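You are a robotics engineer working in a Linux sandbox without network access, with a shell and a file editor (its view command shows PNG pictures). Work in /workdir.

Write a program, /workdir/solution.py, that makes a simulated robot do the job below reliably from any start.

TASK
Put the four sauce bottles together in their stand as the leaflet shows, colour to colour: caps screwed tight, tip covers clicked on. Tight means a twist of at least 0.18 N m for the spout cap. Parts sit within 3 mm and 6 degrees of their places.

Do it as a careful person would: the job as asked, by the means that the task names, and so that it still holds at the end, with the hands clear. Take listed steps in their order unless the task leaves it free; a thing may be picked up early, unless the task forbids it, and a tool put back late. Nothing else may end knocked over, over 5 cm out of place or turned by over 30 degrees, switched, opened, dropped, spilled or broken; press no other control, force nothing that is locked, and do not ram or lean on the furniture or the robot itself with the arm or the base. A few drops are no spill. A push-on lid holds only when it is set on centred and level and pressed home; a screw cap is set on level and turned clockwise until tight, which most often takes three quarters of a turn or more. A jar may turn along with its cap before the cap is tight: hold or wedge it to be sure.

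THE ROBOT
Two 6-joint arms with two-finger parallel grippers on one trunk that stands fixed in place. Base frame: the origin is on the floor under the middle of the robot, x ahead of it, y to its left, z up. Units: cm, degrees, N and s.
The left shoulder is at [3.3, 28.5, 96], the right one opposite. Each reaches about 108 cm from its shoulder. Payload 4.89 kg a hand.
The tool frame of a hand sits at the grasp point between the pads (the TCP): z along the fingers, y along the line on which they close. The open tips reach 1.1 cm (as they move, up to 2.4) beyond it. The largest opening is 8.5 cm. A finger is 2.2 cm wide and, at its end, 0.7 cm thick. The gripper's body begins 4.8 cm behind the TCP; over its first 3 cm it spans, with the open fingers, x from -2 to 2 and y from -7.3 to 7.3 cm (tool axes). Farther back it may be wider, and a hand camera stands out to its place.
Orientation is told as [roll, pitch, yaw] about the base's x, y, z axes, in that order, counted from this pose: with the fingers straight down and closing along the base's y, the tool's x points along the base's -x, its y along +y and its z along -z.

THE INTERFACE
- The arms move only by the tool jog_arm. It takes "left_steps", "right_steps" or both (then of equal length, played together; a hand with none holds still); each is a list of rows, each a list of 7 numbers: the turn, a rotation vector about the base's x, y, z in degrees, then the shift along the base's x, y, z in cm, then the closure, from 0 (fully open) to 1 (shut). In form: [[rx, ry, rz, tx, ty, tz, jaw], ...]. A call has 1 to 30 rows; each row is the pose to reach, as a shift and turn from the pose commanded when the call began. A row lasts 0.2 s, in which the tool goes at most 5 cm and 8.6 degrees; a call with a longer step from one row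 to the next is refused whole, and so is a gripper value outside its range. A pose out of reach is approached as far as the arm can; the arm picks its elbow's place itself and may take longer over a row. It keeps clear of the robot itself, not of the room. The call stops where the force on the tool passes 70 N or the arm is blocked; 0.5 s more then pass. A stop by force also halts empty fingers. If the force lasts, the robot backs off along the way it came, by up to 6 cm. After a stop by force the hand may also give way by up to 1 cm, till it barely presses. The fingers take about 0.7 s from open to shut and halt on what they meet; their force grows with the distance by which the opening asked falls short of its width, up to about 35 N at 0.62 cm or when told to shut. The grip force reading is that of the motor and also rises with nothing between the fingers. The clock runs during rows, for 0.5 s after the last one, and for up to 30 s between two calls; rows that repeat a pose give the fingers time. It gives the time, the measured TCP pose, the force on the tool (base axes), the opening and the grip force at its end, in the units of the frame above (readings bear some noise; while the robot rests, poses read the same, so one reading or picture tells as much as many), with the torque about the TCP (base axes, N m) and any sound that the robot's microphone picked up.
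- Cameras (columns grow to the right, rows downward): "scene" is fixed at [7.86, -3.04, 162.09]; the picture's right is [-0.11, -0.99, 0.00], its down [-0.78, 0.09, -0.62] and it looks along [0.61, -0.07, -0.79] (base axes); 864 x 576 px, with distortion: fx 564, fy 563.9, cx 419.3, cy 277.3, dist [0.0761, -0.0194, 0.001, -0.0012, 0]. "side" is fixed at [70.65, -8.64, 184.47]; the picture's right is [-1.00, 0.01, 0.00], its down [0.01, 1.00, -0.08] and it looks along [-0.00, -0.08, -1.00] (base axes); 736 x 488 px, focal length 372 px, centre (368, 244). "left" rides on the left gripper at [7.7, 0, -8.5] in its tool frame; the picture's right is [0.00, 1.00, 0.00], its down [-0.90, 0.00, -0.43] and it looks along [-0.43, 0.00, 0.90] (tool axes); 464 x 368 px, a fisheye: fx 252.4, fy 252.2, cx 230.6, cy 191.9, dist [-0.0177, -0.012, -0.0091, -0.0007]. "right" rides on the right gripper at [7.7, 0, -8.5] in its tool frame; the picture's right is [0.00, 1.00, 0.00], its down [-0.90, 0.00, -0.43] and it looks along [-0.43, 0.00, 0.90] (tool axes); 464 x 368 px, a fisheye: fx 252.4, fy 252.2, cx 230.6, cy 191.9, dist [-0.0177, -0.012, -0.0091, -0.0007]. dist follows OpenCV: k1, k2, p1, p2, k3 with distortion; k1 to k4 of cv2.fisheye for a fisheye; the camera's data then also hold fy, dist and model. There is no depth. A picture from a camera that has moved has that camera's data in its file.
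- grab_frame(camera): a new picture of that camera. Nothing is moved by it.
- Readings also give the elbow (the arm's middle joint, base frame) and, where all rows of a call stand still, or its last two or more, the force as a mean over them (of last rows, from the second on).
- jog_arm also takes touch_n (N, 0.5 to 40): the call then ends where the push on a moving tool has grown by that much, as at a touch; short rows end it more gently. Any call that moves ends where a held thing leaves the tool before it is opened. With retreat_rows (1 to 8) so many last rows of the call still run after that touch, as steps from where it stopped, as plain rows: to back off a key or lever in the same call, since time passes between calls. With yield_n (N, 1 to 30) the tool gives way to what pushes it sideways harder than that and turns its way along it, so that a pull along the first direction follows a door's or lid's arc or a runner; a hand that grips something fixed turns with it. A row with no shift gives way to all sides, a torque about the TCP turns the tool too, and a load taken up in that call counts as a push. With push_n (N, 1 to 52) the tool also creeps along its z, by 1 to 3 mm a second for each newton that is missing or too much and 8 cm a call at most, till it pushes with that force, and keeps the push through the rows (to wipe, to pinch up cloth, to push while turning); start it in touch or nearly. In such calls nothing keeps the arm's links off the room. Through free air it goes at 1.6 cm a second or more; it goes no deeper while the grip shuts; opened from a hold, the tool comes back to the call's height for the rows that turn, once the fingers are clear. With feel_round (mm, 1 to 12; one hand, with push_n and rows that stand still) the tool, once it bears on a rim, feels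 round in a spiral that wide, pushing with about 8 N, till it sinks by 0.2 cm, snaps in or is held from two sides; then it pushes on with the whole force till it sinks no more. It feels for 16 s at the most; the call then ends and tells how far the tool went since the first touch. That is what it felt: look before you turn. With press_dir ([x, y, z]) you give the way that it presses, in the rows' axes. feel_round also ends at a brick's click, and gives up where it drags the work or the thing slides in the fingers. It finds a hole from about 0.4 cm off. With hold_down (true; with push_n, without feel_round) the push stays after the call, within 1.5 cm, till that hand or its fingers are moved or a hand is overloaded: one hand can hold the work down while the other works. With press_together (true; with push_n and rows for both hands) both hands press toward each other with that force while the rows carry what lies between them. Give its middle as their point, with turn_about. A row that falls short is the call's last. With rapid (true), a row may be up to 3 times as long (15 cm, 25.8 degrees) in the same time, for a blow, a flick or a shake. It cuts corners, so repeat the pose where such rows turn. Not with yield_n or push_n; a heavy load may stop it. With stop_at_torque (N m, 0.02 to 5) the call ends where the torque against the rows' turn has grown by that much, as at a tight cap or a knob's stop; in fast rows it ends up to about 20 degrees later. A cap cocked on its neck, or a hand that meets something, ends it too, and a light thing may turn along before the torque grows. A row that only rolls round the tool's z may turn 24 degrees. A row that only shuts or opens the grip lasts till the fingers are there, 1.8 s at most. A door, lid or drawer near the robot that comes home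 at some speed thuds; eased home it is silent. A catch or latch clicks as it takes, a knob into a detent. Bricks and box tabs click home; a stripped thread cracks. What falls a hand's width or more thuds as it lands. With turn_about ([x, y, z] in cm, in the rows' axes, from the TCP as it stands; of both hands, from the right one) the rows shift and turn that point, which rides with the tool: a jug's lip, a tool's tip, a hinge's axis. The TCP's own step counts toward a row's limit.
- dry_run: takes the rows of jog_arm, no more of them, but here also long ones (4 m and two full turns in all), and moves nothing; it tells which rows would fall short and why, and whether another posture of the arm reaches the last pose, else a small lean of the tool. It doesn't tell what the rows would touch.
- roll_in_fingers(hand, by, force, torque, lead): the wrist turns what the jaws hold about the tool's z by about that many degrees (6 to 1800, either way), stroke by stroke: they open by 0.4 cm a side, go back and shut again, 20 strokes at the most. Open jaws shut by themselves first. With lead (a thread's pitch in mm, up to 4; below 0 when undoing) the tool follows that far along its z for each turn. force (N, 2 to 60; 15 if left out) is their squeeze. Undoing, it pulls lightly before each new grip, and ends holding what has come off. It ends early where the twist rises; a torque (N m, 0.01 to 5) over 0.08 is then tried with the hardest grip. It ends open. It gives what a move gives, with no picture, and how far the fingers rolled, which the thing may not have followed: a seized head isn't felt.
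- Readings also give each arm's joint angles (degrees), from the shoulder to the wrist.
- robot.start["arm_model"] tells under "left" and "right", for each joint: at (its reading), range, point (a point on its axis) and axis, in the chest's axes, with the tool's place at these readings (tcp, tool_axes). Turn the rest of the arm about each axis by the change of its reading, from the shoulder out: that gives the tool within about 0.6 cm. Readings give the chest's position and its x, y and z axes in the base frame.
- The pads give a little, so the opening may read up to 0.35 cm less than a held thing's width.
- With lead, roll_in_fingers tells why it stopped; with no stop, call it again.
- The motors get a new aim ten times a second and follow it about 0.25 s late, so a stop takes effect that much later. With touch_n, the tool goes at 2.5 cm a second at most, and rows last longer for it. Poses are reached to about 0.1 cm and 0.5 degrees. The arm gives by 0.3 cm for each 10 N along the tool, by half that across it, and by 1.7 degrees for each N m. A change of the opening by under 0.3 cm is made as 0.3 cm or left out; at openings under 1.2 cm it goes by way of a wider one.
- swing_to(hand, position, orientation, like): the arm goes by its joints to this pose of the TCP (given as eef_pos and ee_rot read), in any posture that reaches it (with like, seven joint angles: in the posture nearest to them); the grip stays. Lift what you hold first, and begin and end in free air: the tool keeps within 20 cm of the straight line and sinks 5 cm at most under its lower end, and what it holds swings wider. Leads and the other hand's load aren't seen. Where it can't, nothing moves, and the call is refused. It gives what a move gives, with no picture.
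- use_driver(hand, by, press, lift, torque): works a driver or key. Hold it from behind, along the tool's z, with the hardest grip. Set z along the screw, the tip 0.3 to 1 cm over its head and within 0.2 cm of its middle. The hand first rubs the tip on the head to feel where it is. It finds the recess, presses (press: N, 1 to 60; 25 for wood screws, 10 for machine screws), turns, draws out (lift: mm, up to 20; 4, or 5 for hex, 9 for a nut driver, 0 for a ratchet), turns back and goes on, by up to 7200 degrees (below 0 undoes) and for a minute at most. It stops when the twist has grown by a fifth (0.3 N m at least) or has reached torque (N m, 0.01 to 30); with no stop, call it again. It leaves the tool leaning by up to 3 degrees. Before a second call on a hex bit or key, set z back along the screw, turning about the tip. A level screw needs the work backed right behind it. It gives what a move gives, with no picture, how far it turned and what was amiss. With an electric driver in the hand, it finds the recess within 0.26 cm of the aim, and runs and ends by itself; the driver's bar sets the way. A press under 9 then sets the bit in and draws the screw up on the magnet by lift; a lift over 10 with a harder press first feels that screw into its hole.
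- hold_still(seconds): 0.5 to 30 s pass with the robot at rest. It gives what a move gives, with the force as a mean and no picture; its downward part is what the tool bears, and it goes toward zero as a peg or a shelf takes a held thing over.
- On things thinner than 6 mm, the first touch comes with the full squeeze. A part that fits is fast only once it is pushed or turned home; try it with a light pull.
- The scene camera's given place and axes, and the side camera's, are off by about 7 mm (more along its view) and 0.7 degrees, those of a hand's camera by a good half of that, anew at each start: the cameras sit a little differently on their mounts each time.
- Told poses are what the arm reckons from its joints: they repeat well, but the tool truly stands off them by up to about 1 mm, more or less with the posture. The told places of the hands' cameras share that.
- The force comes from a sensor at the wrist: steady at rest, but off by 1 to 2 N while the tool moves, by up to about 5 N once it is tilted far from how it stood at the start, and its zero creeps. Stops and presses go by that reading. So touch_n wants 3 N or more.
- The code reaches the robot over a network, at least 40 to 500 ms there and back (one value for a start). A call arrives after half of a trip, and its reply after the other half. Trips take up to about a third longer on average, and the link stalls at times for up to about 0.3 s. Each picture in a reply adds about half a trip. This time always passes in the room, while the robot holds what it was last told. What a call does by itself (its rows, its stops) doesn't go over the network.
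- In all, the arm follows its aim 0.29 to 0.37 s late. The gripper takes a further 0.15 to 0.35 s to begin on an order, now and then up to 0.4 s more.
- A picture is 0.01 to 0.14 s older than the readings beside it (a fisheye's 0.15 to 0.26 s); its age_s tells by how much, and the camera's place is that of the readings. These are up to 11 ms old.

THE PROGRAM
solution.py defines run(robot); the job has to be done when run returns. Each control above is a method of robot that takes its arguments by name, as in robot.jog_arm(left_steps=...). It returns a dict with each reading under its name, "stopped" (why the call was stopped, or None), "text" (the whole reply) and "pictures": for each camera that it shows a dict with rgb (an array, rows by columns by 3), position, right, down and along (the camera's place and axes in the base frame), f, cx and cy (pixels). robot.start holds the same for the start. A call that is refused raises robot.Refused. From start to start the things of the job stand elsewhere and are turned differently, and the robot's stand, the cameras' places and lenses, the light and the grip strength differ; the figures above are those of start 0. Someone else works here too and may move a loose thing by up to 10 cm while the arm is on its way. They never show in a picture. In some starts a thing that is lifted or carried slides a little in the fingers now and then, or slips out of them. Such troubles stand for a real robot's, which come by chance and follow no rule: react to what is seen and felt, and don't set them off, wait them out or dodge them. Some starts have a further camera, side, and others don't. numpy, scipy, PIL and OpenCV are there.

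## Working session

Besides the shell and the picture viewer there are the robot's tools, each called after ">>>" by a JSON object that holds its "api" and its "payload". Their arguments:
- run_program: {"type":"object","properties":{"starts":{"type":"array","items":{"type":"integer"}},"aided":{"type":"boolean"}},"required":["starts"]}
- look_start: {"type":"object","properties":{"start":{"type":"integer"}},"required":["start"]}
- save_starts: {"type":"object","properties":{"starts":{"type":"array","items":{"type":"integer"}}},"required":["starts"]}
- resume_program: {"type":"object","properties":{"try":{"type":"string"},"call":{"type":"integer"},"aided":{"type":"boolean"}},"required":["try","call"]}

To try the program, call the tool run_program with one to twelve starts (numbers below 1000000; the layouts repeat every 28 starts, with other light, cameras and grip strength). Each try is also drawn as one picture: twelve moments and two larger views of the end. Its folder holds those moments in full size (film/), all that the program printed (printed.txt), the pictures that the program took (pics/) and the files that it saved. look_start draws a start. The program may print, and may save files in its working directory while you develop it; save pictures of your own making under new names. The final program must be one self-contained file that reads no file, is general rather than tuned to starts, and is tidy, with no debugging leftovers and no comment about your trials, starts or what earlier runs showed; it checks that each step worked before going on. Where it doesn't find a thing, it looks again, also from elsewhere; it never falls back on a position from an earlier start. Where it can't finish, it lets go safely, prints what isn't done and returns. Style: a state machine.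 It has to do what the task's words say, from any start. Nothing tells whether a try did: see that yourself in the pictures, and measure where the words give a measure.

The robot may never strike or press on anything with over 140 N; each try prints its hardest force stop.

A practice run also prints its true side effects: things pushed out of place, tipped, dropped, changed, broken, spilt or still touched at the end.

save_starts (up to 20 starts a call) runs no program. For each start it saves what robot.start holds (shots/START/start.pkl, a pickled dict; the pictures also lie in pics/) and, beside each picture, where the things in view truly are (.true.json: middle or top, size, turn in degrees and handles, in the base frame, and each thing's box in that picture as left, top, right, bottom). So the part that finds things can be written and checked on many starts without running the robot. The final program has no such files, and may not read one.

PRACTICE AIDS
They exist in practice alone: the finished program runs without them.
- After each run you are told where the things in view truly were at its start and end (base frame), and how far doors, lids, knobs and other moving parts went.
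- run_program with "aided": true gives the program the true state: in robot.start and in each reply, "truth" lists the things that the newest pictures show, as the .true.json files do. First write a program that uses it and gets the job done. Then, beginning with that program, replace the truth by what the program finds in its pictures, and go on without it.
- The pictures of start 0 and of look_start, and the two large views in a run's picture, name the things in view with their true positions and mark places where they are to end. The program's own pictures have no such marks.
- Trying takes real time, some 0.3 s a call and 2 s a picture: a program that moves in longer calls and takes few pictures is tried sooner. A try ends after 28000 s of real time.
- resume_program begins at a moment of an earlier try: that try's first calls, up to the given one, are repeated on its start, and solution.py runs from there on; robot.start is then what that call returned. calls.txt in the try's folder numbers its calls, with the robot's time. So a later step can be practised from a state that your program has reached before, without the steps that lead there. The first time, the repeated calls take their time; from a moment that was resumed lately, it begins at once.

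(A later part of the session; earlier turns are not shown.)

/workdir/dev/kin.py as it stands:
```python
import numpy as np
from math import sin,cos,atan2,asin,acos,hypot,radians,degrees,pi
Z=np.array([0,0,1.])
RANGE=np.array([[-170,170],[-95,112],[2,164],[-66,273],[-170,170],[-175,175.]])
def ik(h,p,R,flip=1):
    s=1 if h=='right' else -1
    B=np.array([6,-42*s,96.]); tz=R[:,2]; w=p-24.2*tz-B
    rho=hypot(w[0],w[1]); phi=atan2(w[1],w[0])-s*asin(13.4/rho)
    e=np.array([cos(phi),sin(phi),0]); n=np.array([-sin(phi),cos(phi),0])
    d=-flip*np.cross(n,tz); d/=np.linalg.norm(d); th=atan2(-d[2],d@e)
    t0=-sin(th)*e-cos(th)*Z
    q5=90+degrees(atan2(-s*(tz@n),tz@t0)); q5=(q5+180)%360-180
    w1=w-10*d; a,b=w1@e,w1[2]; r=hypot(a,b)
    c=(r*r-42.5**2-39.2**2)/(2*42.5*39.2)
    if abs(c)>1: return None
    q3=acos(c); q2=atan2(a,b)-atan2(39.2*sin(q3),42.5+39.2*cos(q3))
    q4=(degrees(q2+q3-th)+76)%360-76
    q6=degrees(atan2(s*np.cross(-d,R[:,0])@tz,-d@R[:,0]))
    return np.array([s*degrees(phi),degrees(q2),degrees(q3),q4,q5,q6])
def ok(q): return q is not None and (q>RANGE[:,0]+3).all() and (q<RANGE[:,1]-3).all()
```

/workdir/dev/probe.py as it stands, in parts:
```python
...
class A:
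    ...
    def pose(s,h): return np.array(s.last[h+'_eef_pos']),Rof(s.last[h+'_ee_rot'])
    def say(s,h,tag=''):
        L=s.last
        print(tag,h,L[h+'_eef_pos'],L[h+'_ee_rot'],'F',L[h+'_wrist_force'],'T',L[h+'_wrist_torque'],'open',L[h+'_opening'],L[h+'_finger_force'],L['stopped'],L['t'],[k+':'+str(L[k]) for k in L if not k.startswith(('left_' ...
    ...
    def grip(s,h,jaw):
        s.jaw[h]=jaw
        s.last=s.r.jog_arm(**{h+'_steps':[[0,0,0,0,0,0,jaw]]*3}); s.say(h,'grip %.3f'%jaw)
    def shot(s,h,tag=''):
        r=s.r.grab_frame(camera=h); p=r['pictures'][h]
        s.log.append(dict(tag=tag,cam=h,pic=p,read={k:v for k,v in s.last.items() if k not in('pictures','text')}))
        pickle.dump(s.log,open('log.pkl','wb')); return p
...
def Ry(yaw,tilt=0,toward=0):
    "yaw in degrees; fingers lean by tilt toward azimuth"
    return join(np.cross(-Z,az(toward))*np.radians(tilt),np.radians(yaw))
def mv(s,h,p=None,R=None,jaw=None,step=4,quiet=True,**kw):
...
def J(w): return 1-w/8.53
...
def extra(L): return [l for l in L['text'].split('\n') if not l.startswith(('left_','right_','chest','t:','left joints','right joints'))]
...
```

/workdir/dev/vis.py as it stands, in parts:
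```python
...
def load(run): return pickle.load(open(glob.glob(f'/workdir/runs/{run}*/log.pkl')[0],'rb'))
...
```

>>> {"api": "resume_program", "payload": {"try": "013_start0", "call": 254}}

```text
start 0: the program ran to its end; ended at 365 s after 32 calls; force stops 0; side effects: sauce caramel cap is still touched; picture: runs/014_start0/film.png
truly, at the start (base frame, cm): bottle stand middle [66.0, -7.0, 74.4], turned -45.0 degrees; chocolate bottle middle [46.9, 17.7, 79.1], turned -45.0 degrees; neck seal middle [38.0, 16.0, 73.6], turned -45.0 degrees; drip valve middle [62.1, -25.6, 73.0], turned 165.0 degrees; caramel bottle middle [64.9, 8.7, 78.5], turned 49.0 degrees; neck seal middle [44.4, 9.6, 73.6], turned -45.0 degrees; drip valve middle [86.5, -27.5, 73.6], turned -45.0 degrees; berry bottle middle [53.5, -15.3, 78.5], turned 121.0 degrees; neck seal middle [36.6, 8.2, 73.6], turned -45.0 degrees; drip valve middle [76.3, -43.0, 73.0], turned -115.0 degrees; mint bottle middle [51.2, -5.9, 78.5], turned -128.0 degrees; neck seal middle [43.7, 1.8, 73.6], turned -45.0 degrees; drip valve middle [94.5, -45.8, 73.0], turned -3.0 degrees; spout cap middle [100.8, -42.3, 73.7], turned -49.0 degrees; tip cover middle [70.1, -36.2, 72.7], turned 132.0 degrees; spout cap middle [96.0, -26.4, 75.3], turned -45.0 degrees
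truly, at the end (base frame, cm): bottle stand middle [66.0, -7.0, 74.4], turned -45.0 degrees; chocolate bottle middle [59.0, 1.1, 79.5], turned -45.0 degrees; neck seal middle [73.8, -14.1, 85.6], turned -51.0 degrees; drip valve middle [59.0, 1.2, 86.3], turned 165.0 degrees; caramel bottle middle [64.1, -3.9, 79.5], turned 45.0 degrees; neck seal middle [59.1, 1.1, 84.4], turned -45.0 degrees; drip valve middle [64.2, -4.0, 86.3], turned -50.0 degrees; berry bottle middle [69.1, -8.9, 79.5], turned 121.0 degrees; neck seal middle [69.2, -8.9, 84.4], turned -45.0 degrees; drip valve middle [69.1, -8.8, 86.3], turned -116.0 degrees; mint bottle middle [74.0, -14.0, 79.5], turned -124.0 degrees; neck seal middle [64.2, -4.0, 84.4], turned -53.0 degrees; drip valve middle [94.5, -45.8, 73.0], turned -3.0 degrees; spout cap middle [100.8, -42.3, 73.7], turned -49.0 degrees; tip cover middle [70.1, -36.2, 72.7], turned 132.0 degrees; spout cap middle [64.1, -4.0, 88.2], turned 135.0 degrees
grip 1.000 right [95.95, -26.42, 75.65] [-0.2, -0.6, 45.0] F [-0.1, 0.3, -0.2] T [-0.07, -0.01, 0.03] open 4.47 34.4 None 330.3 []
   [64.1, -4.0, 89.8] [-0.2, 0.6, 0.3] []
   [64.07, -3.99, 89.59] [-0.1, 0.2, 0.0] []
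   [64.08, -3.99, 89.39] [-0.2, 0.5, -0.1] []
   [64.1, -3.99, 89.19] [0.0, 0.4, 0.2] []
   [64.08, -4.0, 89.0] [-0.1, 0.5, 0.1] []
   [64.09, -3.99, 88.8] [0.2, 0.5, -0.4] []
   [64.08, -3.99, 88.64] [0.0, 0.4, 1.9] []
   [64.09, -3.98, 88.63] [-0.6, 0.3, 6.7] []
   [64.12, -3.96, 88.62] [-1.2, -0.2, 11.1] []
 right [64.16, -3.96, 88.62] [-0.1, 0.0, 30.3] F [-1.1, -0.6, 9.8] T [-0.07, 0.08, 0.05] open 4.47 34.1 None 348.0 []
[]
 right [64.18, -3.95, 88.61] [-0.1, 0.0, 15.3] F [-1.3, 0.1, 9.1] T [-0.15, 0.03, 0.02] open 4.47 35.1 None 349.4 []
[]
 right [64.18, -3.92, 88.6] [-0.1, -0.1, 0.2] F [-1.5, -0.2, 9.8] T [-0.11, 0.03, 0.03] open 4.47 35.0 None 350.9 []
[]
 right [64.18, -3.93, 88.59] [-0.1, -0.1, -14.6] F [-0.7, 0.5, 9.2] T [-0.11, 0.12, 0.04] open 4.47 34.4 None 352.4 []
[]
 right [64.18, -3.93, 88.57] [0.0, -0.2, -29.6] F [-1.1, 0.5, 8.9] T [-0.11, 0.05, 0.02] open 4.47 34.4 None 353.9 []
[]
 right [64.19, -3.93, 88.55] [0.0, -0.2, -44.7] F [-0.7, 0.6, 8.8] T [-0.09, 0.11, 0.03] open 4.47 34.5 None 355.4 []
[]
 right [64.19, -3.93, 88.54] [0.0, -0.2, -59.6] F [-1.3, 0.3, 8.9] T [-0.06, 0.03, 0.03] open 4.47 34.5 None 356.9 []
[]
 right [64.19, -3.96, 88.53] [0.0, -0.1, -74.6] F [-1.0, 1.1, 9.1] T [-0.04, 0.07, 0.02] open 4.47 35.2 None 358.4 []
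[]
 right [64.2, -3.92, 88.51] [-0.1, -0.2, -89.7] F [-0.9, 0.6, 9.1] T [-0.18, 0.11, 0.03] open 4.47 34.8 None 359.9 []
[]
 right [64.18, -3.92, 88.5] [0.0, -0.2, -104.7] F [-0.6, 0.3, 7.5] T [-0.12, 0.07, 0.03] open 4.47 34.7 None 361.4 []
[]
 right [64.19, -3.94, 88.5] [0.0, -0.1, -119.7] F [-0.6, 0.2, 7.0] T [-0.08, 0.06, 0.03] open 4.47 34.8 None 362.9 []
[]
 right [64.19, -3.97, 88.49] [-0.1, -0.1, -134.6] F [-0.2, 1.5, 7.2] T [-0.1, 0.09, 0.04] open 4.47 35.0 None 364.4 []
[]
```

```bash
cd /workdir; tail -3 runs/014_start0/calls.txt | cut -c1-200; cat > solution.py <<'E'
import sys; sys.path.insert(0,'/workdir/dev')
from probe import *
def run(robot):
    a=A(robot); R=Ry(45); h='right'; a.jaw[h]=1
    for k in range(6):
        a.last=robot.roll_in_fingers(hand=h,by=180,force=30,torque=0.25,lead=3); a.say(h); print(extra(a.last))
        a.shot(h,'turned')
E
```

```text
284 362.9 s jog_arm
285 364.4 s jog_arm
286 364.5 s grab_frame
```

>>> {"api": "resume_program", "payload": {"try": "014_start0", "call": 286}}

```text
start 0: the program ran to its end; ended at 491 s after 12 calls; force stops 0; side effects: none; picture: runs/015_start0/film.png
truly, at the start (base frame, cm): bottle stand middle [66.0, -7.0, 74.4], turned -45.0 degrees; chocolate bottle middle [46.9, 17.7, 79.1], turned -45.0 degrees; neck seal middle [38.0, 16.0, 73.6], turned -45.0 degrees; drip valve middle [62.1, -25.6, 73.0], turned 165.0 degrees; caramel bottle middle [64.9, 8.7, 78.5], turned 49.0 degrees; neck seal middle [44.4, 9.6, 73.6], turned -45.0 degrees; drip valve middle [86.5, -27.5, 73.6], turned -45.0 degrees; berry bottle middle [53.5, -15.3, 78.5], turned 121.0 degrees; neck seal middle [36.6, 8.2, 73.6], turned -45.0 degrees; drip valve middle [76.3, -43.0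, 73.0], turned -115.0 degrees; mint bottle middle [51.2, -5.9, 78.5], turned -128.0 degrees; neck seal middle [43.7, 1.8, 73.6], turned -45.0 degrees; drip valve middle [94.5, -45.8, 73.0], turned -3.0 degrees; spout cap middle [100.8, -42.3, 73.7], turned -49.0 degrees; tip cover middle [70.1, -36.2, 72.7], turned 132.0 degrees; spout cap middle [96.0, -26.4, 75.3], turned -45.0 degrees
truly, at the end (base frame, cm): bottle stand middle [66.0, -7.0, 74.4], turned -45.0 degrees; chocolate bottle middle [59.0, 1.1, 79.5], turned -45.0 degrees; neck seal middle [73.8, -14.1, 85.6], turned -51.0 degrees; drip valve middle [59.0, 1.2, 86.3], turned 165.0 degrees; caramel bottle middle [64.0, -4.0, 79.5], turned 97.0 degrees; neck seal middle [59.1, 1.1, 84.4], turned -45.0 degrees; drip valve middle [63.9, -4.0, 86.3], turned 2.0 degrees; berry bottle middle [69.1, -8.9, 79.5], turned 121.0 degrees; neck seal middle [69.2, -8.9, 84.4], turned -45.0 degrees; drip valve middle [69.1, -8.8, 86.3], turned -116.0 degrees; mint bottle middle [74.0, -14.0, 79.5], turned -124.0 degrees; neck seal middle [64.0, -4.0, 84.5], turned 0.0 degrees; drip valve middle [94.5, -45.8, 73.0], turned -3.0 degrees; spout cap middle [100.8, -42.3, 73.7], turned -49.0 degrees; tip cover middle [70.1, -36.2, 72.7], turned 132.0 degrees; spout cap middle [64.0, -4.0, 88.2], turned 136.0 degrees
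 right [64.18, -3.95, 88.47] [0.1, 0.1, 45.5] F [0.0, 0.1, -0.3] T [-0.02, 0.01, 0.01] open 6.73 0.0 None 392.7 ['fingers rolled:180.0', 'strokes:3']
['fingers rolled: 180.0', 'strokes: 3']
 right [64.2, -3.9, 88.45] [-0.1, 0.4, 45.6] F [0.4, 0.2, -0.4] T [-0.06, 0.06, 0.03] open 6.73 0.0 None 412.5 ['fingers rolled:180.0', 'strokes:3']
['fingers rolled: 180.0', 'strokes: 3']
 right [64.16, -3.82, 88.44] [-0.4, 0.4, 45.6] F [0.4, 0.5, -0.1] T [-0.09, 0.05, 0.03] open 6.73 0.2 None 432.0 ['fingers rolled:180.0', 'strokes:3']
['fingers rolled: 180.0', 'strokes: 3']
 right [64.13, -3.79, 88.48] [-0.5, 0.9, 45.3] F [0.0, 0.5, -0.4] T [-0.11, -0.01, 0.02] open 6.73 0.2 None 451.5 ['fingers rolled:180.0', 'strokes:3']
['fingers rolled: 180.0', 'strokes: 3']
 right [64.01, -3.68, 88.48] [-0.8, 0.9, 45.8] F [-0.2, 0.0, -0.1] T [-0.02, -0.02, 0.03] open 6.73 0.1 None 471.3 ['fingers rolled:180.0', 'strokes:3']
['fingers rolled: 180.0', 'strokes: 3']
 right [63.97, -3.71, 88.53] [-0.5, 1.2, 45.4] F [-0.1, 0.3, -0.3] T [-0.09, 0.0, 0.01] open 6.73 0.2 None 490.5 ['fingers rolled:180.0', 'strokes:3']
['fingers rolled: 180.0', 'strokes: 3']
```

```bash
cd /workdir; cat > solution.py <<'E'
import sys; sys.path.insert(0,'/workdir/dev')
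from probe import *
def run(robot):
    a=A(robot); h='right'; a.jaw[h]=1
    a.grip(h,J(6)); 
    n=np.array([64.1,-3.93,88.48])
    a.mv(h,n,Ry(90)); a.grip(h,1)
    for push in (10,20,30,40):
        for k in range(4):
            a.last=robot.jog_arm(right_steps=[[0,0,-3*i,0,0,0,1] for i in (0,1,2,3,4,5)],push_n=push,stop_at_torque=0.35); a.say(h,str(push)); print(extra(a.last))
    a.shot(h,'turned')
E
```

```text
(no output)
```

>>> {"api": "resume_program", "payload": {"try": "014_start0", "call": 286}}

```text
start 0: the program ran to its end; ended at 408 s after 21 calls; force stops 0; side effects: sauce caramel cap is still touched; sauce seal3 is still touched; picture: runs/016_start0/film.png
truly, at the start (base frame, cm): bottle stand middle [66.0, -7.0, 74.4], turned -45.0 degrees; chocolate bottle middle [46.9, 17.7, 79.1], turned -45.0 degrees; neck seal middle [38.0, 16.0, 73.6], turned -45.0 degrees; drip valve middle [62.1, -25.6, 73.0], turned 165.0 degrees; caramel bottle middle [64.9, 8.7, 78.5], turned 49.0 degrees; neck seal middle [44.4, 9.6, 73.6], turned -45.0 degrees; drip valve middle [86.5, -27.5, 73.6], turned -45.0 degrees; berry bottle middle [53.5, -15.3, 78.5], turned 121.0 degrees; neck seal middle [36.6, 8.2, 73.6], turned -45.0 degrees; drip valve middle [76.3, -43.0, 73.0], turned -115.0 degrees; mint bottle middle [51.2, -5.9, 78.5], turned -128.0 degrees; neck seal middle [43.7, 1.8, 73.6], turned -45.0 degrees; drip valve middle [94.5, -45.8, 73.0], turned -3.0 degrees; spout cap middle [100.8, -42.3, 73.7], turned -49.0 degrees; tip cover middle [70.1, -36.2, 72.7], turned 132.0 degrees; spout cap middle [96.0, -26.4, 75.3], turned -45.0 degrees
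truly, at the end (base frame, cm): bottle stand middle [66.0, -7.0, 74.4], turned -45.0 degrees; chocolate bottle middle [59.0, 1.1, 79.5], turned -45.0 degrees; neck seal middle [73.8, -14.1, 85.6], turned -51.0 degrees; drip valve middle [59.0, 1.2, 86.3], turned 165.0 degrees; caramel bottle middle [64.2, -3.9, 79.4], turned 15.0 degrees; neck seal middle [59.1, 1.1, 84.4], turned -45.0 degrees; berry bottle middle [69.1, -8.9, 79.5], turned 121.0 degrees; neck seal middle [69.2, -8.9, 84.4], turned -45.0 degrees; drip valve middle [69.1, -8.8, 86.3], turned -116.0 degrees; mint bottle middle [74.0, -14.0, 79.5], turned -124.0 degrees; neck seal middle [64.4, -3.8, 84.3], turned -95.0 degrees; drip valve middle [94.5, -45.8, 73.0], turned -3.0 degrees; spout cap middle [100.8, -42.3, 73.7], turned -49.0 degrees; tip cover middle [70.1, -36.2, 72.7], turned 132.0 degrees; spout cap middle [64.3, -3.8, 88.0], turned -75.0 degrees; tip cover middle [110.0, -30.9, 72.7], turned 118.0 degrees
92, 88.55] [0.0, 0.2, 90.0] F [0.2, 0.4, 0.0] T [-0.09, 0.03, 0.03] open 4.47 35.0 None 375.8 []
10 right [64.12, -3.92, 88.51] [0.1, 0.0, 75.1] F [-0.3, 0.4, 8.1] T [-0.1, 0.09, 0.04] open 4.47 34.9 None 377.8 []
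[]
10 right [64.13, -3.93, 88.5] [0.1, -0.2, 60.1] F [-0.6, 0.4, 9.7] T [-0.03, 0.13, 0.03] open 4.47 34.8 None 379.7 []
[]
10 right [64.1, -3.91, 88.49] [0.1, -0.4, 45.3] F [0.7, -0.1, 9.1] T [0.01, 0.09, 0.03] open 4.47 34.6 None 381.6 []
[]
10 right [64.14, -3.91, 88.45] [0.2, -0.4, 30.2] F [-0.4, 0.1, 9.9] T [-0.11, 0.1, 0.03] open 4.47 34.2 None 383.5 []
[]
20 right [64.19, -3.91, 88.41] [0.2, -0.3, 15.2] F [-0.8, -0.4, 19.4] T [-0.14, 0.0, 0.05] open 4.47 34.8 None 385.4 []
[]
20 right [64.19, -3.85, 88.37] [0.3, -0.3, 0.1] F [-0.8, -0.2, 20.2] T [-0.19, 0.01, 0.04] open 4.47 34.6 None 387.3 []
[]
20 right [64.19, -3.88, 88.35] [0.4, -0.2, -14.5] F [-1.1, -0.5, 19.9] T [-0.14, -0.02, 0.03] open 4.47 34.5 None 389.4 []
[]
20 right [64.18, -3.92, 88.29] [0.3, -0.1, -29.7] F [-0.8, -0.3, 20.0] T [-0.12, 0.02, 0.04] open 4.47 35.5 None 391.3 []
[]
30 right [64.22, -3.87, 87.2] [0.3, 0.1, -44.7] F [-1.3, -1.1, 21.5] T [-0.26, 0.15, 0.04] open 4.44 33.4 None 393.2 []
[]
30 right [64.2, -3.91, 87.12] [0.4, -0.1, -59.7] F [-2.5, -1.1, 30.1] T [-0.18, 0.13, 0.05] open 4.44 33.3 None 395.1 []
[]
30 right [64.18, -3.88, 87.05] [0.3, 0.0, -74.6] F [-2.7, -0.9, 30.0] T [-0.07, 0.19, 0.05] open 4.44 33.5 None 397.0 []
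[]
30 right [64.15, -3.9, 86.98] [0.5, 0.2, -89.9] F [-2.4, -1.3, 28.9] T [-0.12, 0.31, 0.07] open 4.44 33.5 None 398.9 []
[]
40 right [64.2, -3.8, 86.18] [0.6, 0.5, -104.5] F [-4.7, -0.9, 37.6] T [-0.15, 0.15, 0.17] open 4.44 34.0 None 401.6 []
[]
40 right [64.18, -3.83, 85.99] [0.6, 0.5, -119.3] F [-3.4, 0.4, 37.5] T [-0.07, 0.2, 0.18] open 4.47 34.0 None 404.3 []
[]
40 right [64.28, -3.8, 86.33] [0.5, 0.8, -125.8] F [-2.6, -0.5, 10.2] T [-0.02, 0.2, 0.01] open 4.52 34.5 stopped in row 4 (right hand): the torque grew by the amount asked; the commanded pose is now the measured one 406.0 []
['stopped in row 4 (right hand): the torque grew by the amount asked; the commanded pose is now the measured one']
40 right [64.38, -3.79, 86.37] [0.8, 1.2, -130.4] F [-0.9, -1.0, 7.1] T [-0.17, 0.09, -0.03] open 4.52 34.4 stopped in row 5 (right hand): the torque grew by the amount asked; the commanded pose is now the measured one 407.5 []
['stopped in row 5 (right hand): the torque grew by the amount asked; the commanded pose is now the measured one']
```

```bash
cd /workdir; cat > solution.py <<'E'
import sys; sys.path.insert(0,'/workdir/dev')
from probe import *
def run(robot):
    a=A(robot); h='right'; a.jaw[h]=1
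    a.grip(h,J(6)); 
    n=np.array([64.1,-3.93,88.0])
    a.mv(h,n,Ry(90)); a.grip(h,1)
    for k in range(11):
        a.last=robot.jog_arm(right_steps=[[0,0,-4*i,0,0,0,1] for i in (0,1,2,3,4,5)],push_n=16,stop_at_torque=0.35); a.say(h); print(extra(a.last))
    a.grip(h,J(6)); a.mv(h,n,Ry(45)); a.grip(h,1)
    a.shot(h,'turned')
E
python - <<'E'
import json,glob,numpy as np
for s in range(28):
    t=json.load(open(f'/workdir/shots/{s}/pics/000_scene.true.json'))
    if s==0: print(type(t), t[0] if isinstance(t,list) else list(t)[:3])
E
```

```text
<class 'dict'> ['time_s', 'things']
```

>>> {"api": "resume_program", "payload": {"try": "014_start0", "call": 286}}

```text
start 0: the program ran to its end; ended at 408 s after 20 calls; force stops 0; side effects: sauce caramel cap is still touched; picture: runs/017_start0/film.png
truly, at the start (base frame, cm): bottle stand middle [66.0, -7.0, 74.4], turned -45.0 degrees; chocolate bottle middle [46.9, 17.7, 79.1], turned -45.0 degrees; neck seal middle [38.0, 16.0, 73.6], turned -45.0 degrees; drip valve middle [62.1, -25.6, 73.0], turned 165.0 degrees; caramel bottle middle [64.9, 8.7, 78.5], turned 49.0 degrees; neck seal middle [44.4, 9.6, 73.6], turned -45.0 degrees; drip valve middle [86.5, -27.5, 73.6], turned -45.0 degrees; berry bottle middle [53.5, -15.3, 78.5], turned 121.0 degrees; neck seal middle [36.6, 8.2, 73.6], turned -45.0 degrees; drip valve middle [76.3, -43.0, 73.0], turned -115.0 degrees; mint bottle middle [51.2, -5.9, 78.5], turned -128.0 degrees; neck seal middle [43.7, 1.8, 73.6], turned -45.0 degrees; drip valve middle [94.5, -45.8, 73.0], turned -3.0 degrees; spout cap middle [100.8, -42.3, 73.7], turned -49.0 degrees; tip cover middle [70.1, -36.2, 72.7], turned 132.0 degrees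; spout cap middle [96.0, -26.4, 75.3], turned -45.0 degrees
truly, at the end (base frame, cm): bottle stand middle [66.0, -7.0, 74.4], turned -45.0 degrees; chocolate bottle middle [59.0, 1.1, 79.5], turned -45.0 degrees; neck seal middle [73.8, -14.1, 85.6], turned -51.0 degrees; drip valve middle [59.0, 1.2, 86.3], turned 165.0 degrees; caramel bottle middle [64.1, -3.9, 79.5], turned 40.0 degrees; neck seal middle [59.1, 1.1, 84.4], turned -45.0 degrees; berry bottle middle [69.1, -8.9, 79.5], turned 121.0 degrees; neck seal middle [69.2, -8.9, 84.4], turned -45.0 degrees; drip valve middle [69.1, -8.8, 86.3], turned -116.0 degrees; mint bottle middle [74.0, -14.0, 79.5], turned -124.0 degrees; neck seal middle [64.2, -4.0, 84.5], turned -58.0 degrees; drip valve middle [94.5, -45.8, 73.0], turned -3.0 degrees; spout cap middle [100.8, -42.3, 73.7], turned -49.0 degrees; tip cover middle [70.1, -36.2, 72.7], turned 132.0 degrees; spout cap middle [64.2, -3.9, 88.0], turned -84.0 degrees; tip cover middle [110.0, -30.9, 72.7], turned 118.0 degrees
grip 0.297 right [64.18, -3.95, 88.51] [0.0, -0.1, -134.6] F [0.2, 0.9, 0.1] T [-0.13, 0.03, 0.03] open 6.0 0.0 None 366.7 []
grip 1.000 right [64.08, -3.91, 88.0] [0.3, 0.1, 90.0] F [0.1, 0.5, 0.1] T [-0.11, 0.01, 0.02] open 4.47 35.0 None 375.8 []
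 right [64.15, -3.87, 87.9] [-0.1, -0.3, 70.1] F [-0.6, 1.0, 13.8] T [0.03, 0.09, 0.06] open 4.47 34.6 None 377.8 []
[]
 right [64.19, -3.84, 87.88] [0.0, -0.1, 50.2] F [-0.6, -0.3, 15.4] T [-0.05, 0.0, 0.05] open 4.47 34.4 None 379.7 []
[]
 right [64.2, -3.91, 87.86] [0.2, -0.3, 30.4] F [-0.8, -0.3, 15.2] T [-0.11, -0.03, 0.04] open 4.47 34.8 None 381.6 []
[]
 right [64.23, -3.93, 87.85] [0.2, -0.3, 10.2] F [-0.9, 0.4, 15.8] T [-0.21, -0.02, 0.03] open 4.47 34.1 None 383.5 []
[]
 right [64.22, -3.9, 87.84] [0.1, -0.4, -9.9] F [-1.2, -1.0, 15.5] T [-0.2, 0.04, 0.04] open 4.47 34.7 None 385.5 []
[]
 right [64.22, -3.88, 87.82] [0.0, -0.2, -29.9] F [-0.9, -0.9, 16.2] T [-0.2, 0.09, 0.03] open 4.47 34.8 None 387.4 []
[]
 right [64.19, -3.88, 87.8] [0.1, -0.1, -49.9] F [-1.1, -0.9, 15.8] T [-0.18, 0.0, 0.03] open 4.47 34.6 None 389.4 []
[]
 right [64.14, -3.9, 87.79] [0.4, -0.1, -69.9] F [-1.0, 0.2, 16.1] T [-0.1, 0.14, 0.04] open 4.47 34.7 None 391.3 []
[]
 right [64.11, -3.9, 87.76] [0.5, 0.3, -89.9] F [-0.6, 0.6, 16.3] T [-0.11, 0.21, 0.04] open 4.47 35.2 None 393.2 []
[]
 right [64.15, -3.9, 87.75] [0.3, 0.4, -109.9] F [-1.1, 0.2, 16.1] T [-0.07, 0.11, 0.05] open 4.47 34.7 None 395.2 []
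[]
 right [64.14, -3.85, 87.73] [0.3, 0.1, -129.8] F [-1.1, 0.7, 16.1] T [-0.07, -0.01, 0.04] open 4.47 34.5 None 397.1 []
[]
grip 0.297 right [64.16, -3.87, 87.63] [0.3, 0.2, -129.8] F [0.2, 0.6, -0.2] T [-0.11, 0.02, 0.02] open 6.0 0.0 None 399.5 []
grip 1.000 right [64.12, -3.97, 88.06] [-0.1, 0.3, 44.8] F [0.1, 0.7, -0.1] T [-0.11, 0.01, 0.01] open 4.47 35.2 None 407.6 []
```

```bash
cd /workdir; cat > solution.py <<'E'
import sys; sys.path.insert(0,'/workdir/dev')
from probe import *
def run(robot):
    a=A(robot); h='right'; a.jaw[h]=1
    n=np.array([64.1,-3.93,88.0])
    for rep in range(2):
        a.grip(h,J(6)); 
        a.mv(h,n,Ry(90)); a.grip(h,1)
        for k in range(11):
            a.last=robot.jog_arm(right_steps=[[0,0,-4*i,0,0,0,1] for i in (0,1,2,3,4,5)],push_n=16,stop_at_torque=0.35); a.say(h)
    a.grip(h,J(6)); a.mv(h,n,Ry(45)); a.grip(h,1)
    a.shot(h,'turned')
E
tail -1 runs/017_start0/calls.txt
python - <<'E'
import json,glob,numpy as np
for s in range(28):
    T={}
    for f in glob.glob(f'/workdir/shots/{s}/pics/*.true.json'):
        for t in json.load(open(f))['things']:
            if 'stand' in t['name']: st=t
    if s==0: print(st)
    c=np.array(st['middle'][:2]); y=np.radians(st.get('turn',st.get('turned',st.get('turn_deg',-45))))
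    u=np.array([np.cos(y),np.sin(y)])
    print(s,c,np.degrees(y).round(),[ (round(np.linalg.norm(c+k*u-[6,42])),round(np.linalg.norm(c+k*u-[6,-42]))) for k in(-10.65,-3.55,3.55,10.65)])
E
```

```text
306 407.7 s grab_frame
{'name': 'bottle stand', 'centre': [66.0, -7.0, 74.4], 'size': [28.8, 10.0, 4.8], 'yaw': -45.0, 'tilt': 0, 'foot_top_z': [72.0, 76.8], 'box': [43, 47, 169, 210]}Traceback (most recent call last):
  File "<stdin>", line 8, in <module>
KeyError: 'middle'
```

>>> {"api": "resume_program", "payload": {"try": "017_start0", "call": 306}}

```text
start 0: the program ran to its end; ended at 478 s after 34 calls; force stops 0; side effects: sauce caramel cap is still touched; picture: runs/018_start0/film.png
truly, at the start (base frame, cm): bottle stand middle [66.0, -7.0, 74.4], turned -45.0 degrees; chocolate bottle middle [46.9, 17.7, 79.1], turned -45.0 degrees; neck seal middle [38.0, 16.0, 73.6], turned -45.0 degrees; drip valve middle [62.1, -25.6, 73.0], turned 165.0 degrees; caramel bottle middle [64.9, 8.7, 78.5], turned 49.0 degrees; neck seal middle [44.4, 9.6, 73.6], turned -45.0 degrees; drip valve middle [86.5, -27.5, 73.6], turned -45.0 degrees; berry bottle middle [53.5, -15.3, 78.5], turned 121.0 degrees; neck seal middle [36.6, 8.2, 73.6], turned -45.0 degrees; drip valve middle [76.3, -43.0, 73.0], turned -115.0 degrees; mint bottle middle [51.2, -5.9, 78.5], turned -128.0 degrees; neck seal middle [43.7, 1.8, 73.6], turned -45.0 degrees; drip valve middle [94.5, -45.8, 73.0], turned -3.0 degrees; spout cap middle [100.8, -42.3, 73.7], turned -49.0 degrees; tip cover middle [70.1, -36.2, 72.7], turned 132.0 degrees; spout cap middle [96.0, -26.4, 75.3], turned -45.0 degrees
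truly, at the end (base frame, cm): bottle stand middle [66.0, -7.0, 74.4], turned -45.0 degrees; chocolate bottle middle [59.0, 1.1, 79.5], turned -45.0 degrees; neck seal middle [73.8, -14.1, 85.6], turned -51.0 degrees; drip valve middle [59.0, 1.2, 86.3], turned 165.0 degrees; caramel bottle middle [64.1, -3.9, 79.5], turned 30.0 degrees; neck seal middle [59.1, 1.1, 84.4], turned -45.0 degrees; berry bottle middle [69.1, -8.9, 79.5], turned 121.0 degrees; neck seal middle [69.2, -8.9, 84.4], turned -45.0 degrees; drip valve middle [69.1, -8.8, 86.3], turned -116.0 degrees; mint bottle middle [74.0, -14.0, 79.5], turned -124.0 degrees; neck seal middle [64.1, -3.9, 84.5], turned -67.0 degrees; drip valve middle [94.5, -45.8, 73.0], turned -3.0 degrees; spout cap middle [100.8, -42.3, 73.7], turned -49.0 degrees; tip cover middle [70.1, -36.2, 72.7], turned 132.0 degrees; spout cap middle [64.1, -3.9, 87.7], turned -162.0 degrees; tip cover middle [110.0, -30.9, 72.7], turned 118.0 degrees
[0.0, -0.3, -29.8] F [-1.9, -0.9, 15.6] T [-0.2, -0.03, 0.02] open 4.47 35.4 None 425.3 []
 right [64.19, -3.85, 87.78] [0.1, -0.5, -49.7] F [-2.2, -1.0, 16.3] T [-0.15, 0.11, 0.05] open 4.47 35.4 None 427.2 []
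 right [64.19, -3.87, 87.76] [0.2, -0.3, -69.9] F [-1.3, -0.9, 15.8] T [-0.14, 0.05, 0.01] open 4.44 34.5 None 429.3 []
 right [64.16, -3.88, 87.73] [0.3, 0.0, -89.8] F [-1.2, 0.6, 15.8] T [-0.16, 0.19, 0.03] open 4.44 35.2 None 431.2 []
 right [64.18, -3.87, 87.73] [0.1, 0.1, -109.8] F [-1.0, -0.3, 15.8] T [-0.1, -0.03, 0.05] open 4.44 34.5 None 433.1 []
 right [64.17, -3.84, 87.69] [0.1, 0.1, -129.7] F [-1.4, 0.2, 15.8] T [-0.02, -0.04, 0.03] open 4.44 34.6 None 435.0 []
grip 0.297 right [64.19, -3.84, 87.62] [0.1, 0.1, -129.7] F [0.1, 0.2, 0.3] T [-0.05, 0.01, 0.03] open 5.97 0.0 None 437.1 []
grip 1.000 right [64.07, -3.92, 87.96] [-0.1, -0.2, 90.2] F [0.1, 0.2, -0.1] T [-0.06, 0.03, 0.01] open 4.47 34.1 None 446.5 []
 right [64.14, -3.93, 87.92] [0.2, -0.4, 70.2] F [-1.7, 0.3, 16.4] T [-0.09, 0.28, 0.03] open 4.47 35.2 None 448.4 []
 right [64.13, -3.89, 87.91] [0.1, -0.4, 50.3] F [-2.0, 0.1, 14.3] T [-0.08, 0.22, 0.05] open 4.47 34.8 None 450.3 []
 right [64.1, -3.89, 87.89] [0.0, -0.6, 30.2] F [-0.4, 0.1, 16.0] T [-0.04, 0.17, 0.02] open 4.47 34.9 None 452.2 []
 right [64.11, -3.9, 87.87] [0.1, -0.6, 10.4] F [-1.2, 0.2, 16.5] T [-0.05, 0.08, 0.04] open 4.47 34.8 None 454.1 []
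 right [64.15, -3.94, 87.86] [0.3, -0.5, -9.6] F [-0.2, 0.9, 16.3] T [-0.16, 0.01, 0.04] open 4.47 34.8 None 456.0 []
 right [64.17, -3.94, 87.85] [0.2, -0.4, -29.9] F [-0.1, 0.4, 15.6] T [-0.14, 0.08, 0.04] open 4.47 34.5 None 457.9 []
 right [64.15, -3.93, 87.83] [0.3, -0.4, -49.8] F [-1.0, 0.4, 15.9] T [-0.08, 0.17, 0.04] open 4.47 34.6 None 459.8 []
 right [64.18, -3.93, 87.81] [0.1, -0.3, -69.9] F [0.0, 1.1, 16.2] T [-0.13, 0.06, 0.04] open 4.47 34.4 None 461.7 []
 right [64.16, -3.91, 87.8] [0.1, -0.3, -89.8] F [-0.3, 1.0, 15.7] T [-0.13, 0.0, 0.03] open 4.47 35.2 None 463.6 []
 right [64.14, -3.92, 87.78] [0.2, -0.2, -109.6] F [-0.4, 0.7, 15.5] T [-0.08, 0.16, 0.02] open 4.47 35.0 None 465.5 []
 right [64.17, -3.91, 87.76] [0.1, -0.1, -129.6] F [0.2, 1.0, 15.7] T [-0.17, 0.01, 0.03] open 4.47 34.8 None 467.4 []
grip 0.297 right [64.16, -3.92, 87.79] [0.1, -0.1, -129.6] F [0.2, 0.3, 0.1] T [-0.08, 0.01, 0.02] open 5.97 0.1 None 469.5 []
grip 1.000 right [64.06, -3.96, 88.07] [-0.1, -0.2, 44.9] F [0.1, -0.1, -0.2] T [-0.02, 0.01, -0.02] open 4.47 34.8 None 478.0 []
```

```bash
cd /workdir; sed -i "s/a.say(h)$/L=a.last; print(L['right_eef_pos'],L['right_ee_rot'][2],L['right_wrist_force'],L['right_wrist_torque'],L['stopped'])/" solution.py; tail -1 runs/018_start0/calls.txt
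python - <<'E'
import json,glob,numpy as np
for s in range(28):
    T={}
    for f in glob.glob(f'/workdir/shots/{s}/pics/*.true.json'):
        for t in json.load(open(f))['things']:
            if 'stand' in t['name']: st=t
    c=np.array(st['centre'][:2]); y=np.radians(st['yaw'])
    u=np.array([np.cos(y),np.sin(y)])
    print(s,c,np.degrees(y).round(),[ (round(np.linalg.norm(c+k*u-[6,42])),round(np.linalg.norm(c+k*u-[6,-42]))) for k in(-10.65,-3.55,3.55,10.65)])
E
```

```text
340 478.1 s grab_frame
0 [66. -7.] -45.0 [(67, 68), (74, 69), (81, 70), (88, 73)]
1 [72.6  8.2] -48.0 [(65, 83), (71, 83), (78, 84), (85, 85)]
2 [73.6  9.4] -43.0 [(65, 84), (72, 84), (78, 86), (85, 87)]
3 [66. -7.] -45.0 [(67, 68), (74, 69), (81, 70), (88, 73)]
4 [64.4 -7.5] -44.0 [(66, 66), (73, 67), (80, 69), (87, 71)]
5 [ 75.7 -11.1] -45.0 [(77, 73), (84, 75), (91, 78), (98, 81)]
6 [76.2 -9. ] -46.0 [(76, 75), (83, 76), (90, 79), (97, 82)]
7 [69.5 -3.5] -45.0 [(68, 72), (75, 73), (82, 75), (89, 77)]
8 [68.4 -4.2] -41.0 [(67, 70), (74, 72), (81, 74), (88, 77)]
9 [71.7  0.3] -44.0 [(67, 76), (74, 77), (81, 79), (88, 81)]
10 [ 73.  -14.1] -45.0 [(77, 69), (84, 71), (91, 74), (98, 77)]
11 [68.7 -3.7] -41.0 [(67, 71), (74, 72), (81, 75), (88, 77)]
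12 [72.8 -7.2] -45.0 [(72, 73), (79, 74), (86, 76), (94, 79)]
13 [69.3 -2.4] -44.0 [(67, 73), (74, 74), (81, 76), (88, 78)]
14 [71.8 -7. ] -51.0 [(72, 73), (79, 74), (85, 75), (92, 77)]
15 [72.4  8.1] -43.0 [(64, 82), (71, 83), (78, 84), (85, 86)]
16 [66. -7.] -45.0 [(67, 68), (74, 69), (81, 70), (88, 73)]
17 [65.4 -5.9] -45.0 [(66, 68), (73, 69), (80, 70), (87, 73)]
18 [74.2 -4.8] -46.0 [(72, 76), (79, 77), (86, 79), (93, 81)]
19 [66.1 -6.9] -44.0 [(67, 67), (74, 69), (81, 71), (88, 73)]
20 [69.5  3.6] -45.0 [(64, 77), (71, 78), (78, 79), (85, 81)]
21 [73.   0.1] -45.0 [(69, 77), (76, 78), (82, 80), (89, 82)]
22 [65.7 -5.7] -43.0 [(66, 68), (73, 69), (80, 71), (87, 73)]
23 [66. -7.] -45.0 [(67, 68), (74, 69), (81, 70), (88, 73)]
24 [72.6  7. ] -44.0 [(65, 82), (72, 82), (79, 83), (86, 85)]
25 [73. -7.] -45.0 [(73, 73), (79, 75), (87, 77), (94, 79)]
26 [76.7  4.8] -46.0 [(70, 84), (77, 84), (83, 86), (90, 87)]
27 [ 73.  -14.1] -45.0 [(77, 69), (84, 71), (91, 74), (98, 77)]
```

>>> {"api": "resume_program", "payload": {"try": "018_start0", "call": 340}}

```text
start 0: the program ran to its end; ended at 548 s after 34 calls; force stops 0; side effects: sauce caramel cap is still touched; picture: runs/019_start0/film.png
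truly, at the start (base frame, cm): bottle stand middle [66.0, -7.0, 74.4], turned -45.0 degrees; chocolate bottle middle [46.9, 17.7, 79.1], turned -45.0 degrees; neck seal middle [38.0, 16.0, 73.6], turned -45.0 degrees; drip valve middle [62.1, -25.6, 73.0], turned 165.0 degrees; caramel bottle middle [64.9, 8.7, 78.5], turned 49.0 degrees; neck seal middle [44.4, 9.6, 73.6], turned -45.0 degrees; drip valve middle [86.5, -27.5, 73.6], turned -45.0 degrees; berry bottle middle [53.5, -15.3, 78.5], turned 121.0 degrees; neck seal middle [36.6, 8.2, 73.6], turned -45.0 degrees; drip valve middle [76.3, -43.0, 73.0], turned -115.0 degrees; mint bottle middle [51.2, -5.9, 78.5], turned -128.0 degrees; neck seal middle [43.7, 1.8, 73.6], turned -45.0 degrees; drip valve middle [94.5, -45.8, 73.0], turned -3.0 degrees; spout cap middle [100.8, -42.3, 73.7], turned -49.0 degrees; tip cover middle [70.1, -36.2, 72.7], turned 132.0 degrees; spout cap middle [96.0, -26.4, 75.3], turned -45.0 degrees
truly, at the end (base frame, cm): bottle stand middle [66.0, -7.0, 74.4], turned -45.0 degrees; chocolate bottle middle [59.0, 1.1, 79.5], turned -45.0 degrees; neck seal middle [73.8, -14.1, 85.6], turned -51.0 degrees; drip valve middle [59.0, 1.2, 86.3], turned 165.0 degrees; caramel bottle middle [64.1, -3.9, 79.5], turned -89.0 degrees; neck seal middle [59.1, 1.1, 84.4], turned -45.0 degrees; berry bottle middle [69.1, -8.8, 79.5], turned 121.0 degrees; neck seal middle [69.2, -8.9, 84.4], turned -45.0 degrees; drip valve middle [69.1, -8.8, 86.3], turned -116.0 degrees; mint bottle middle [74.0, -14.0, 79.5], turned -124.0 degrees; neck seal middle [64.1, -3.9, 84.5], turned 173.0 degrees; drip valve middle [94.5, -45.8, 73.0], turned -3.0 degrees; spout cap middle [100.8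, -42.3, 73.7], turned -49.0 degrees; tip cover middle [70.1, -36.2, 72.7], turned 132.0 degrees; spout cap middle [64.2, -3.9, 87.5], turned 129.0 degrees; tip cover middle [110.0, -30.9, 72.7], turned 118.0 degrees
grip 0.297 right [64.05, -3.94, 88.06] [-0.2, -0.2, 44.9] F [0.1, 0.0, -0.3] T [-0.03, 0.02, -0.02] open 6.0 0.0 None 479.9 []
grip 1.000 right [64.12, -3.94, 88.0] [0.1, 0.3, 90.1] F [-0.3, 0.5, 0.1] T [-0.08, -0.04, 0.02] open 4.47 34.4 None 483.7 []
[64.16, -3.92, 87.94] 70.1 [-0.2, 0.1, 14.0] [-0.09, 0.18, 0.03] None
[64.19, -3.92, 87.93] 49.8 [-0.8, -0.1, 16.0] [-0.14, -0.06, 0.05] None
[64.18, -3.9, 87.91] 30.0 [-1.0, 0.2, 15.8] [-0.12, 0.06, 0.02] None
[64.2, -3.91, 87.89] 10.1 [-0.9, -0.2, 15.4] [-0.15, -0.02, 0.04] None
[64.22, -3.91, 87.84] -9.9 [-1.8, -0.1, 15.8] [-0.17, 0.02, 0.06] None
[64.19, -3.87, 87.81] -30.0 [-2.3, -1.1, 16.6] [-0.2, 0.06, 0.02] None
[64.18, -3.87, 87.79] -50.2 [-1.8, -0.8, 15.7] [-0.23, 0.13, 0.04] None
[64.2, -3.87, 87.8] -69.7 [-0.9, 0.9, 15.8] [-0.22, 0.16, 0.03] None
[64.21, -3.84, 87.78] -89.8 [-1.0, 0.8, 15.8] [-0.02, 0.12, 0.06] None
[64.2, -3.87, 87.76] -109.9 [0.3, 0.2, 15.9] [-0.15, -0.01, 0.04] None
[64.22, -3.89, 87.73] -129.9 [-0.5, 0.1, 16.2] [-0.19, -0.04, 0.03] None
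grip 0.297 right [64.21, -3.88, 87.76] [0.2, 0.6, -129.9] F [0.0, 0.5, 0.0] T [-0.1, 0.0, 0.02] open 5.97 0.1 None 506.7 []
grip 1.000 right [64.14, -3.89, 88.05] [0.2, 0.2, 90.1] F [0.0, 0.3, 2.3] T [-0.07, 0.0, 0.04] open 4.47 34.7 None 515.6 []
[64.17, -3.85, 88.0] 70.2 [-1.2, -1.5, 16.6] [-0.05, 0.07, 0.05] None
[64.18, -3.83, 88.0] 50.3 [0.4, -0.6, 14.6] [-0.09, -0.05, 0.06] None
[64.16, -3.87, 87.78] 30.0 [-0.4, -0.1, 12.2] [-0.06, 0.09, 0.0] None
[64.18, -3.84, 87.53] 10.0 [-2.0, -0.9, 12.8] [-0.02, -0.08, 0.06] None
[64.2, -3.86, 87.4] -9.6 [-1.6, 0.8, 13.8] [-0.08, -0.04, 0.05] None
[64.13, -3.88, 87.26] -29.9 [-0.1, 0.7, 15.8] [-0.1, 0.07, 0.04] None
[64.16, -3.87, 87.06] -49.9 [-1.1, -0.9, 13.2] [-0.11, -0.04, 0.07] None
[64.11, -3.88, 86.9] -70.0 [-2.2, -1.2, 14.6] [-0.13, 0.18, 0.08] None
[64.11, -3.89, 86.77] -89.9 [-2.7, -1.7, 15.5] [-0.2, 0.16, 0.1] None
[64.09, -3.89, 86.71] -109.8 [-3.9, -1.6, 15.7] [-0.14, 0.25, 0.14] None
[64.06, -3.85, 86.68] -129.4 [-3.9, -1.6, 17.6] [-0.11, 0.22, 0.15] None
grip 0.297 right [64.04, -3.85, 86.99] [0.3, 0.3, -129.5] F [0.3, 0.3, 0.0] T [-0.07, 0.03, 0.02] open 6.03 0.1 None 539.7 []
grip 1.000 right [64.16, -3.94, 88.03] [-0.1, 0.2, 45.1] F [-0.2, 0.3, -0.1] T [-0.1, -0.02, 0.02] open 4.47 34.2 None 547.6 []
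```

```bash
cd /workdir; tail -1 runs/019_start0/calls.txt; cat > solution.py <<'E'
import sys; sys.path.insert(0,'/workdir/dev')
from probe import *
def run(robot):
    a=A(robot); h='right'; a.jaw[h]=1
    n=np.array([64.1,-3.93,87.3])
    def pr(t=''):
        L=a.last; print(t,L['right_eef_pos'],L['right_ee_rot'],L['right_wrist_force'],L['right_wrist_torque'],L['stopped'])
    a.grip(h,J(6)); a.mv(h,n,Ry(45)); a.grip(h,1)
    for k in range(10):
        a.last=robot.jog_arm(right_steps=[[0,0,0,*map(float,U*0.2),1]]*3); pr('shift')
        if np.hypot(*a.last['right_wrist_force'][:2])>8: break
    for k in range(12):
        a.last=robot.jog_arm(right_steps=[[0,0,-5,0,0,0,1]]*3); pr('turn')
        if a.last['right_wrist_torque'][2]>0.4: break
    a.shot(h,'turned')
E
```

```text
374 547.7 s grab_frame
```

>>> {"api": "resume_program", "payload": {"try": "019_start0", "call": 374}}

```text
start 0: the program ran to its end; ended at 575 s after 21 calls; force stops 0; side effects: sauce caramel cap is still touched; picture: runs/020_start0/film.png
truly, at the start (base frame, cm): bottle stand middle [66.0, -7.0, 74.4], turned -45.0 degrees; chocolate bottle middle [46.9, 17.7, 79.1], turned -45.0 degrees; neck seal middle [38.0, 16.0, 73.6], turned -45.0 degrees; drip valve middle [62.1, -25.6, 73.0], turned 165.0 degrees; caramel bottle middle [64.9, 8.7, 78.5], turned 49.0 degrees; neck seal middle [44.4, 9.6, 73.6], turned -45.0 degrees; drip valve middle [86.5, -27.5, 73.6], turned -45.0 degrees; berry bottle middle [53.5, -15.3, 78.5], turned 121.0 degrees; neck seal middle [36.6, 8.2, 73.6], turned -45.0 degrees; drip valve middle [76.3, -43.0, 73.0], turned -115.0 degrees; mint bottle middle [51.2, -5.9, 78.5], turned -128.0 degrees; neck seal middle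 [43.7, 1.8, 73.6], turned -45.0 degrees; drip valve middle [94.5, -45.8, 73.0], turned -3.0 degrees; spout cap middle [100.8, -42.3, 73.7], turned -49.0 degrees; tip cover middle [70.1, -36.2, 72.7], turned 132.0 degrees; spout cap middle [96.0, -26.4, 75.3], turned -45.0 degrees
truly, at the end (base frame, cm): bottle stand middle [66.0, -7.0, 74.4], turned -45.0 degrees; chocolate bottle middle [59.1, 1.1, 79.5], turned -45.0 degrees; neck seal middle [73.8, -14.1, 85.6], turned -51.0 degrees; drip valve middle [59.0, 1.2, 86.3], turned 165.0 degrees; caramel bottle middle [64.3, -4.2, 79.6], turned -150.0 degrees; neck seal middle [59.1, 1.1, 84.4], turned -45.0 degrees; berry bottle middle [69.1, -8.9, 79.5], turned 121.0 degrees; neck seal middle [69.2, -8.9, 84.5], turned -45.0 degrees; drip valve middle [69.1, -8.8, 86.3], turned -116.0 degrees; mint bottle middle [74.1, -14.0, 79.5], turned -124.0 degrees; neck seal middle [64.6, -4.4, 84.5], turned 111.0 degrees; drip valve middle [94.5, -45.8, 73.0], turned -3.0 degrees; spout cap middle [100.8, -42.3, 73.7], turned -49.0 degrees; tip cover middle [70.1, -36.2, 72.7], turned 132.0 degrees; spout cap middle [64.8, -4.6, 87.5], turned 68.0 degrees; tip cover middle [110.0, -30.9, 72.7], turned 118.0 degrees
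grip 0.297 right [64.14, -3.95, 88.01] [-0.1, 0.2, 45.1] F [0.0, 0.5, -0.1] T [-0.11, 0.0, 0.02] open 5.97 0.0 None 549.5 []
grip 1.000 right [64.07, -3.93, 87.31] [-0.1, 0.2, 45.1] F [-0.2, 0.7, 0.0] T [-0.14, -0.01, 0.01] open 4.47 34.7 None 552.7 []
shift [64.15, -4.04, 87.32] [-0.1, 0.2, 45.1] [0.0, 0.7, 0.3] [-0.11, 0.02, 0.01] None
shift [64.28, -4.1, 87.34] [0.4, 0.3, 45.1] [-1.9, 2.0, 0.1] [0.06, 0.26, 0.0] None
shift [64.34, -4.21, 87.31] [0.9, 0.2, 45.2] [-4.3, 4.2, 2.2] [0.28, 0.41, 0.02] None
shift [64.47, -4.28, 87.32] [1.3, 0.1, 45.2] [-5.2, 5.7, 2.5] [0.5, 0.55, 0.03] None
shift [64.55, -4.41, 87.37] [1.6, 0.0, 45.3] [-5.6, 7.3, 2.7] [0.62, 0.62, 0.05] None
turn [64.6, -4.43, 87.38] [1.9, 0.1, 40.2] [-4.8, 5.7, 3.0] [0.54, 0.52, 0.07] None
turn [64.65, -4.43, 87.38] [1.6, 0.1, 35.0] [-4.6, 5.9, 1.9] [0.55, 0.41, 0.06] None
turn [64.7, -4.44, 87.39] [1.6, -0.1, 30.2] [-3.9, 5.4, 2.8] [0.61, 0.4, 0.04] None
turn [64.73, -4.45, 87.41] [1.6, 0.1, 25.3] [-2.4, 5.3, 2.0] [0.51, 0.33, 0.05] None
turn [64.75, -4.43, 87.42] [1.4, -0.2, 20.2] [-2.1, 6.0, 1.7] [0.54, 0.31, 0.05] None
turn [64.72, -4.44, 87.43] [1.1, 0.0, 15.4] [-2.8, 5.8, 2.2] [0.45, 0.09, 0.09] None
turn [64.7, -4.45, 87.42] [0.9, 0.0, 10.0] [-3.9, 5.5, 0.1] [0.37, 0.08, 0.06] None
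turn [64.71, -4.51, 87.41] [1.0, 0.2, 5.3] [-3.4, 4.4, 2.5] [0.26, 0.16, 0.06] None
turn [64.76, -4.55, 87.41] [0.9, 0.3, 0.3] [-2.2, 4.4, 2.0] [0.32, 0.13, 0.03] None
turn [64.76, -4.51, 87.41] [0.5, 0.3, -4.8] [-2.6, 4.3, 2.3] [0.23, 0.09, 0.09] None
turn [64.7, -4.47, 87.41] [0.2, 0.3, -9.5] [-2.1, 3.9, 2.3] [0.06, -0.06, 0.15] None
turn [64.66, -4.47, 87.39] [0.2, 0.3, -14.6] [-4.1, 3.0, 2.0] [0.0, 0.2, 0.13] None
```

```bash
cd /workdir; cat > solution.py <<'E'
import sys; sys.path.insert(0,'/workdir/dev')
from probe import *
def run(robot):
    a=A(robot); h='right'; a.jaw[h]=1
    n=np.array([64.1,-3.93,87.3])
    def pr(t=''):
        L=a.last; print(t,L['right_eef_pos'],L['right_ee_rot'],L['right_wrist_force'],L['right_wrist_torque'],L['stopped'])
    a.grip(h,J(6)); a.mv(h,n,Ry(45)); a.grip(h,1)
    ax=np.cross(Z,U)
    a.last=robot.jog_arm(right_steps=[[*map(float,ax*5*k/4),*map(float,U*1.0*k/4),1] for k in (1,2,3,4,4,4)]); pr('lean')
    for k in range(10):
        a.last=robot.jog_arm(right_steps=[[*map(float,ax*0.8),*map(float,U*0.2),1]]*3); pr('shift')
        if np.hypot(*a.last['right_wrist_force'][:2])>8: break
    tz=a.pose(h)[1][:,2]
    for k in range(12):
        a.last=robot.jog_arm(right_steps=[[*map(float,tz*5),0,0,0,1]]*3); pr('turn %.2f'%(np.array(a.last['right_wrist_torque'])@-tz))
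        if a.last['right_wrist_torque'][2]>0.4: break
    a.shot(h,'turned')
E
```

```text
(no output)
```

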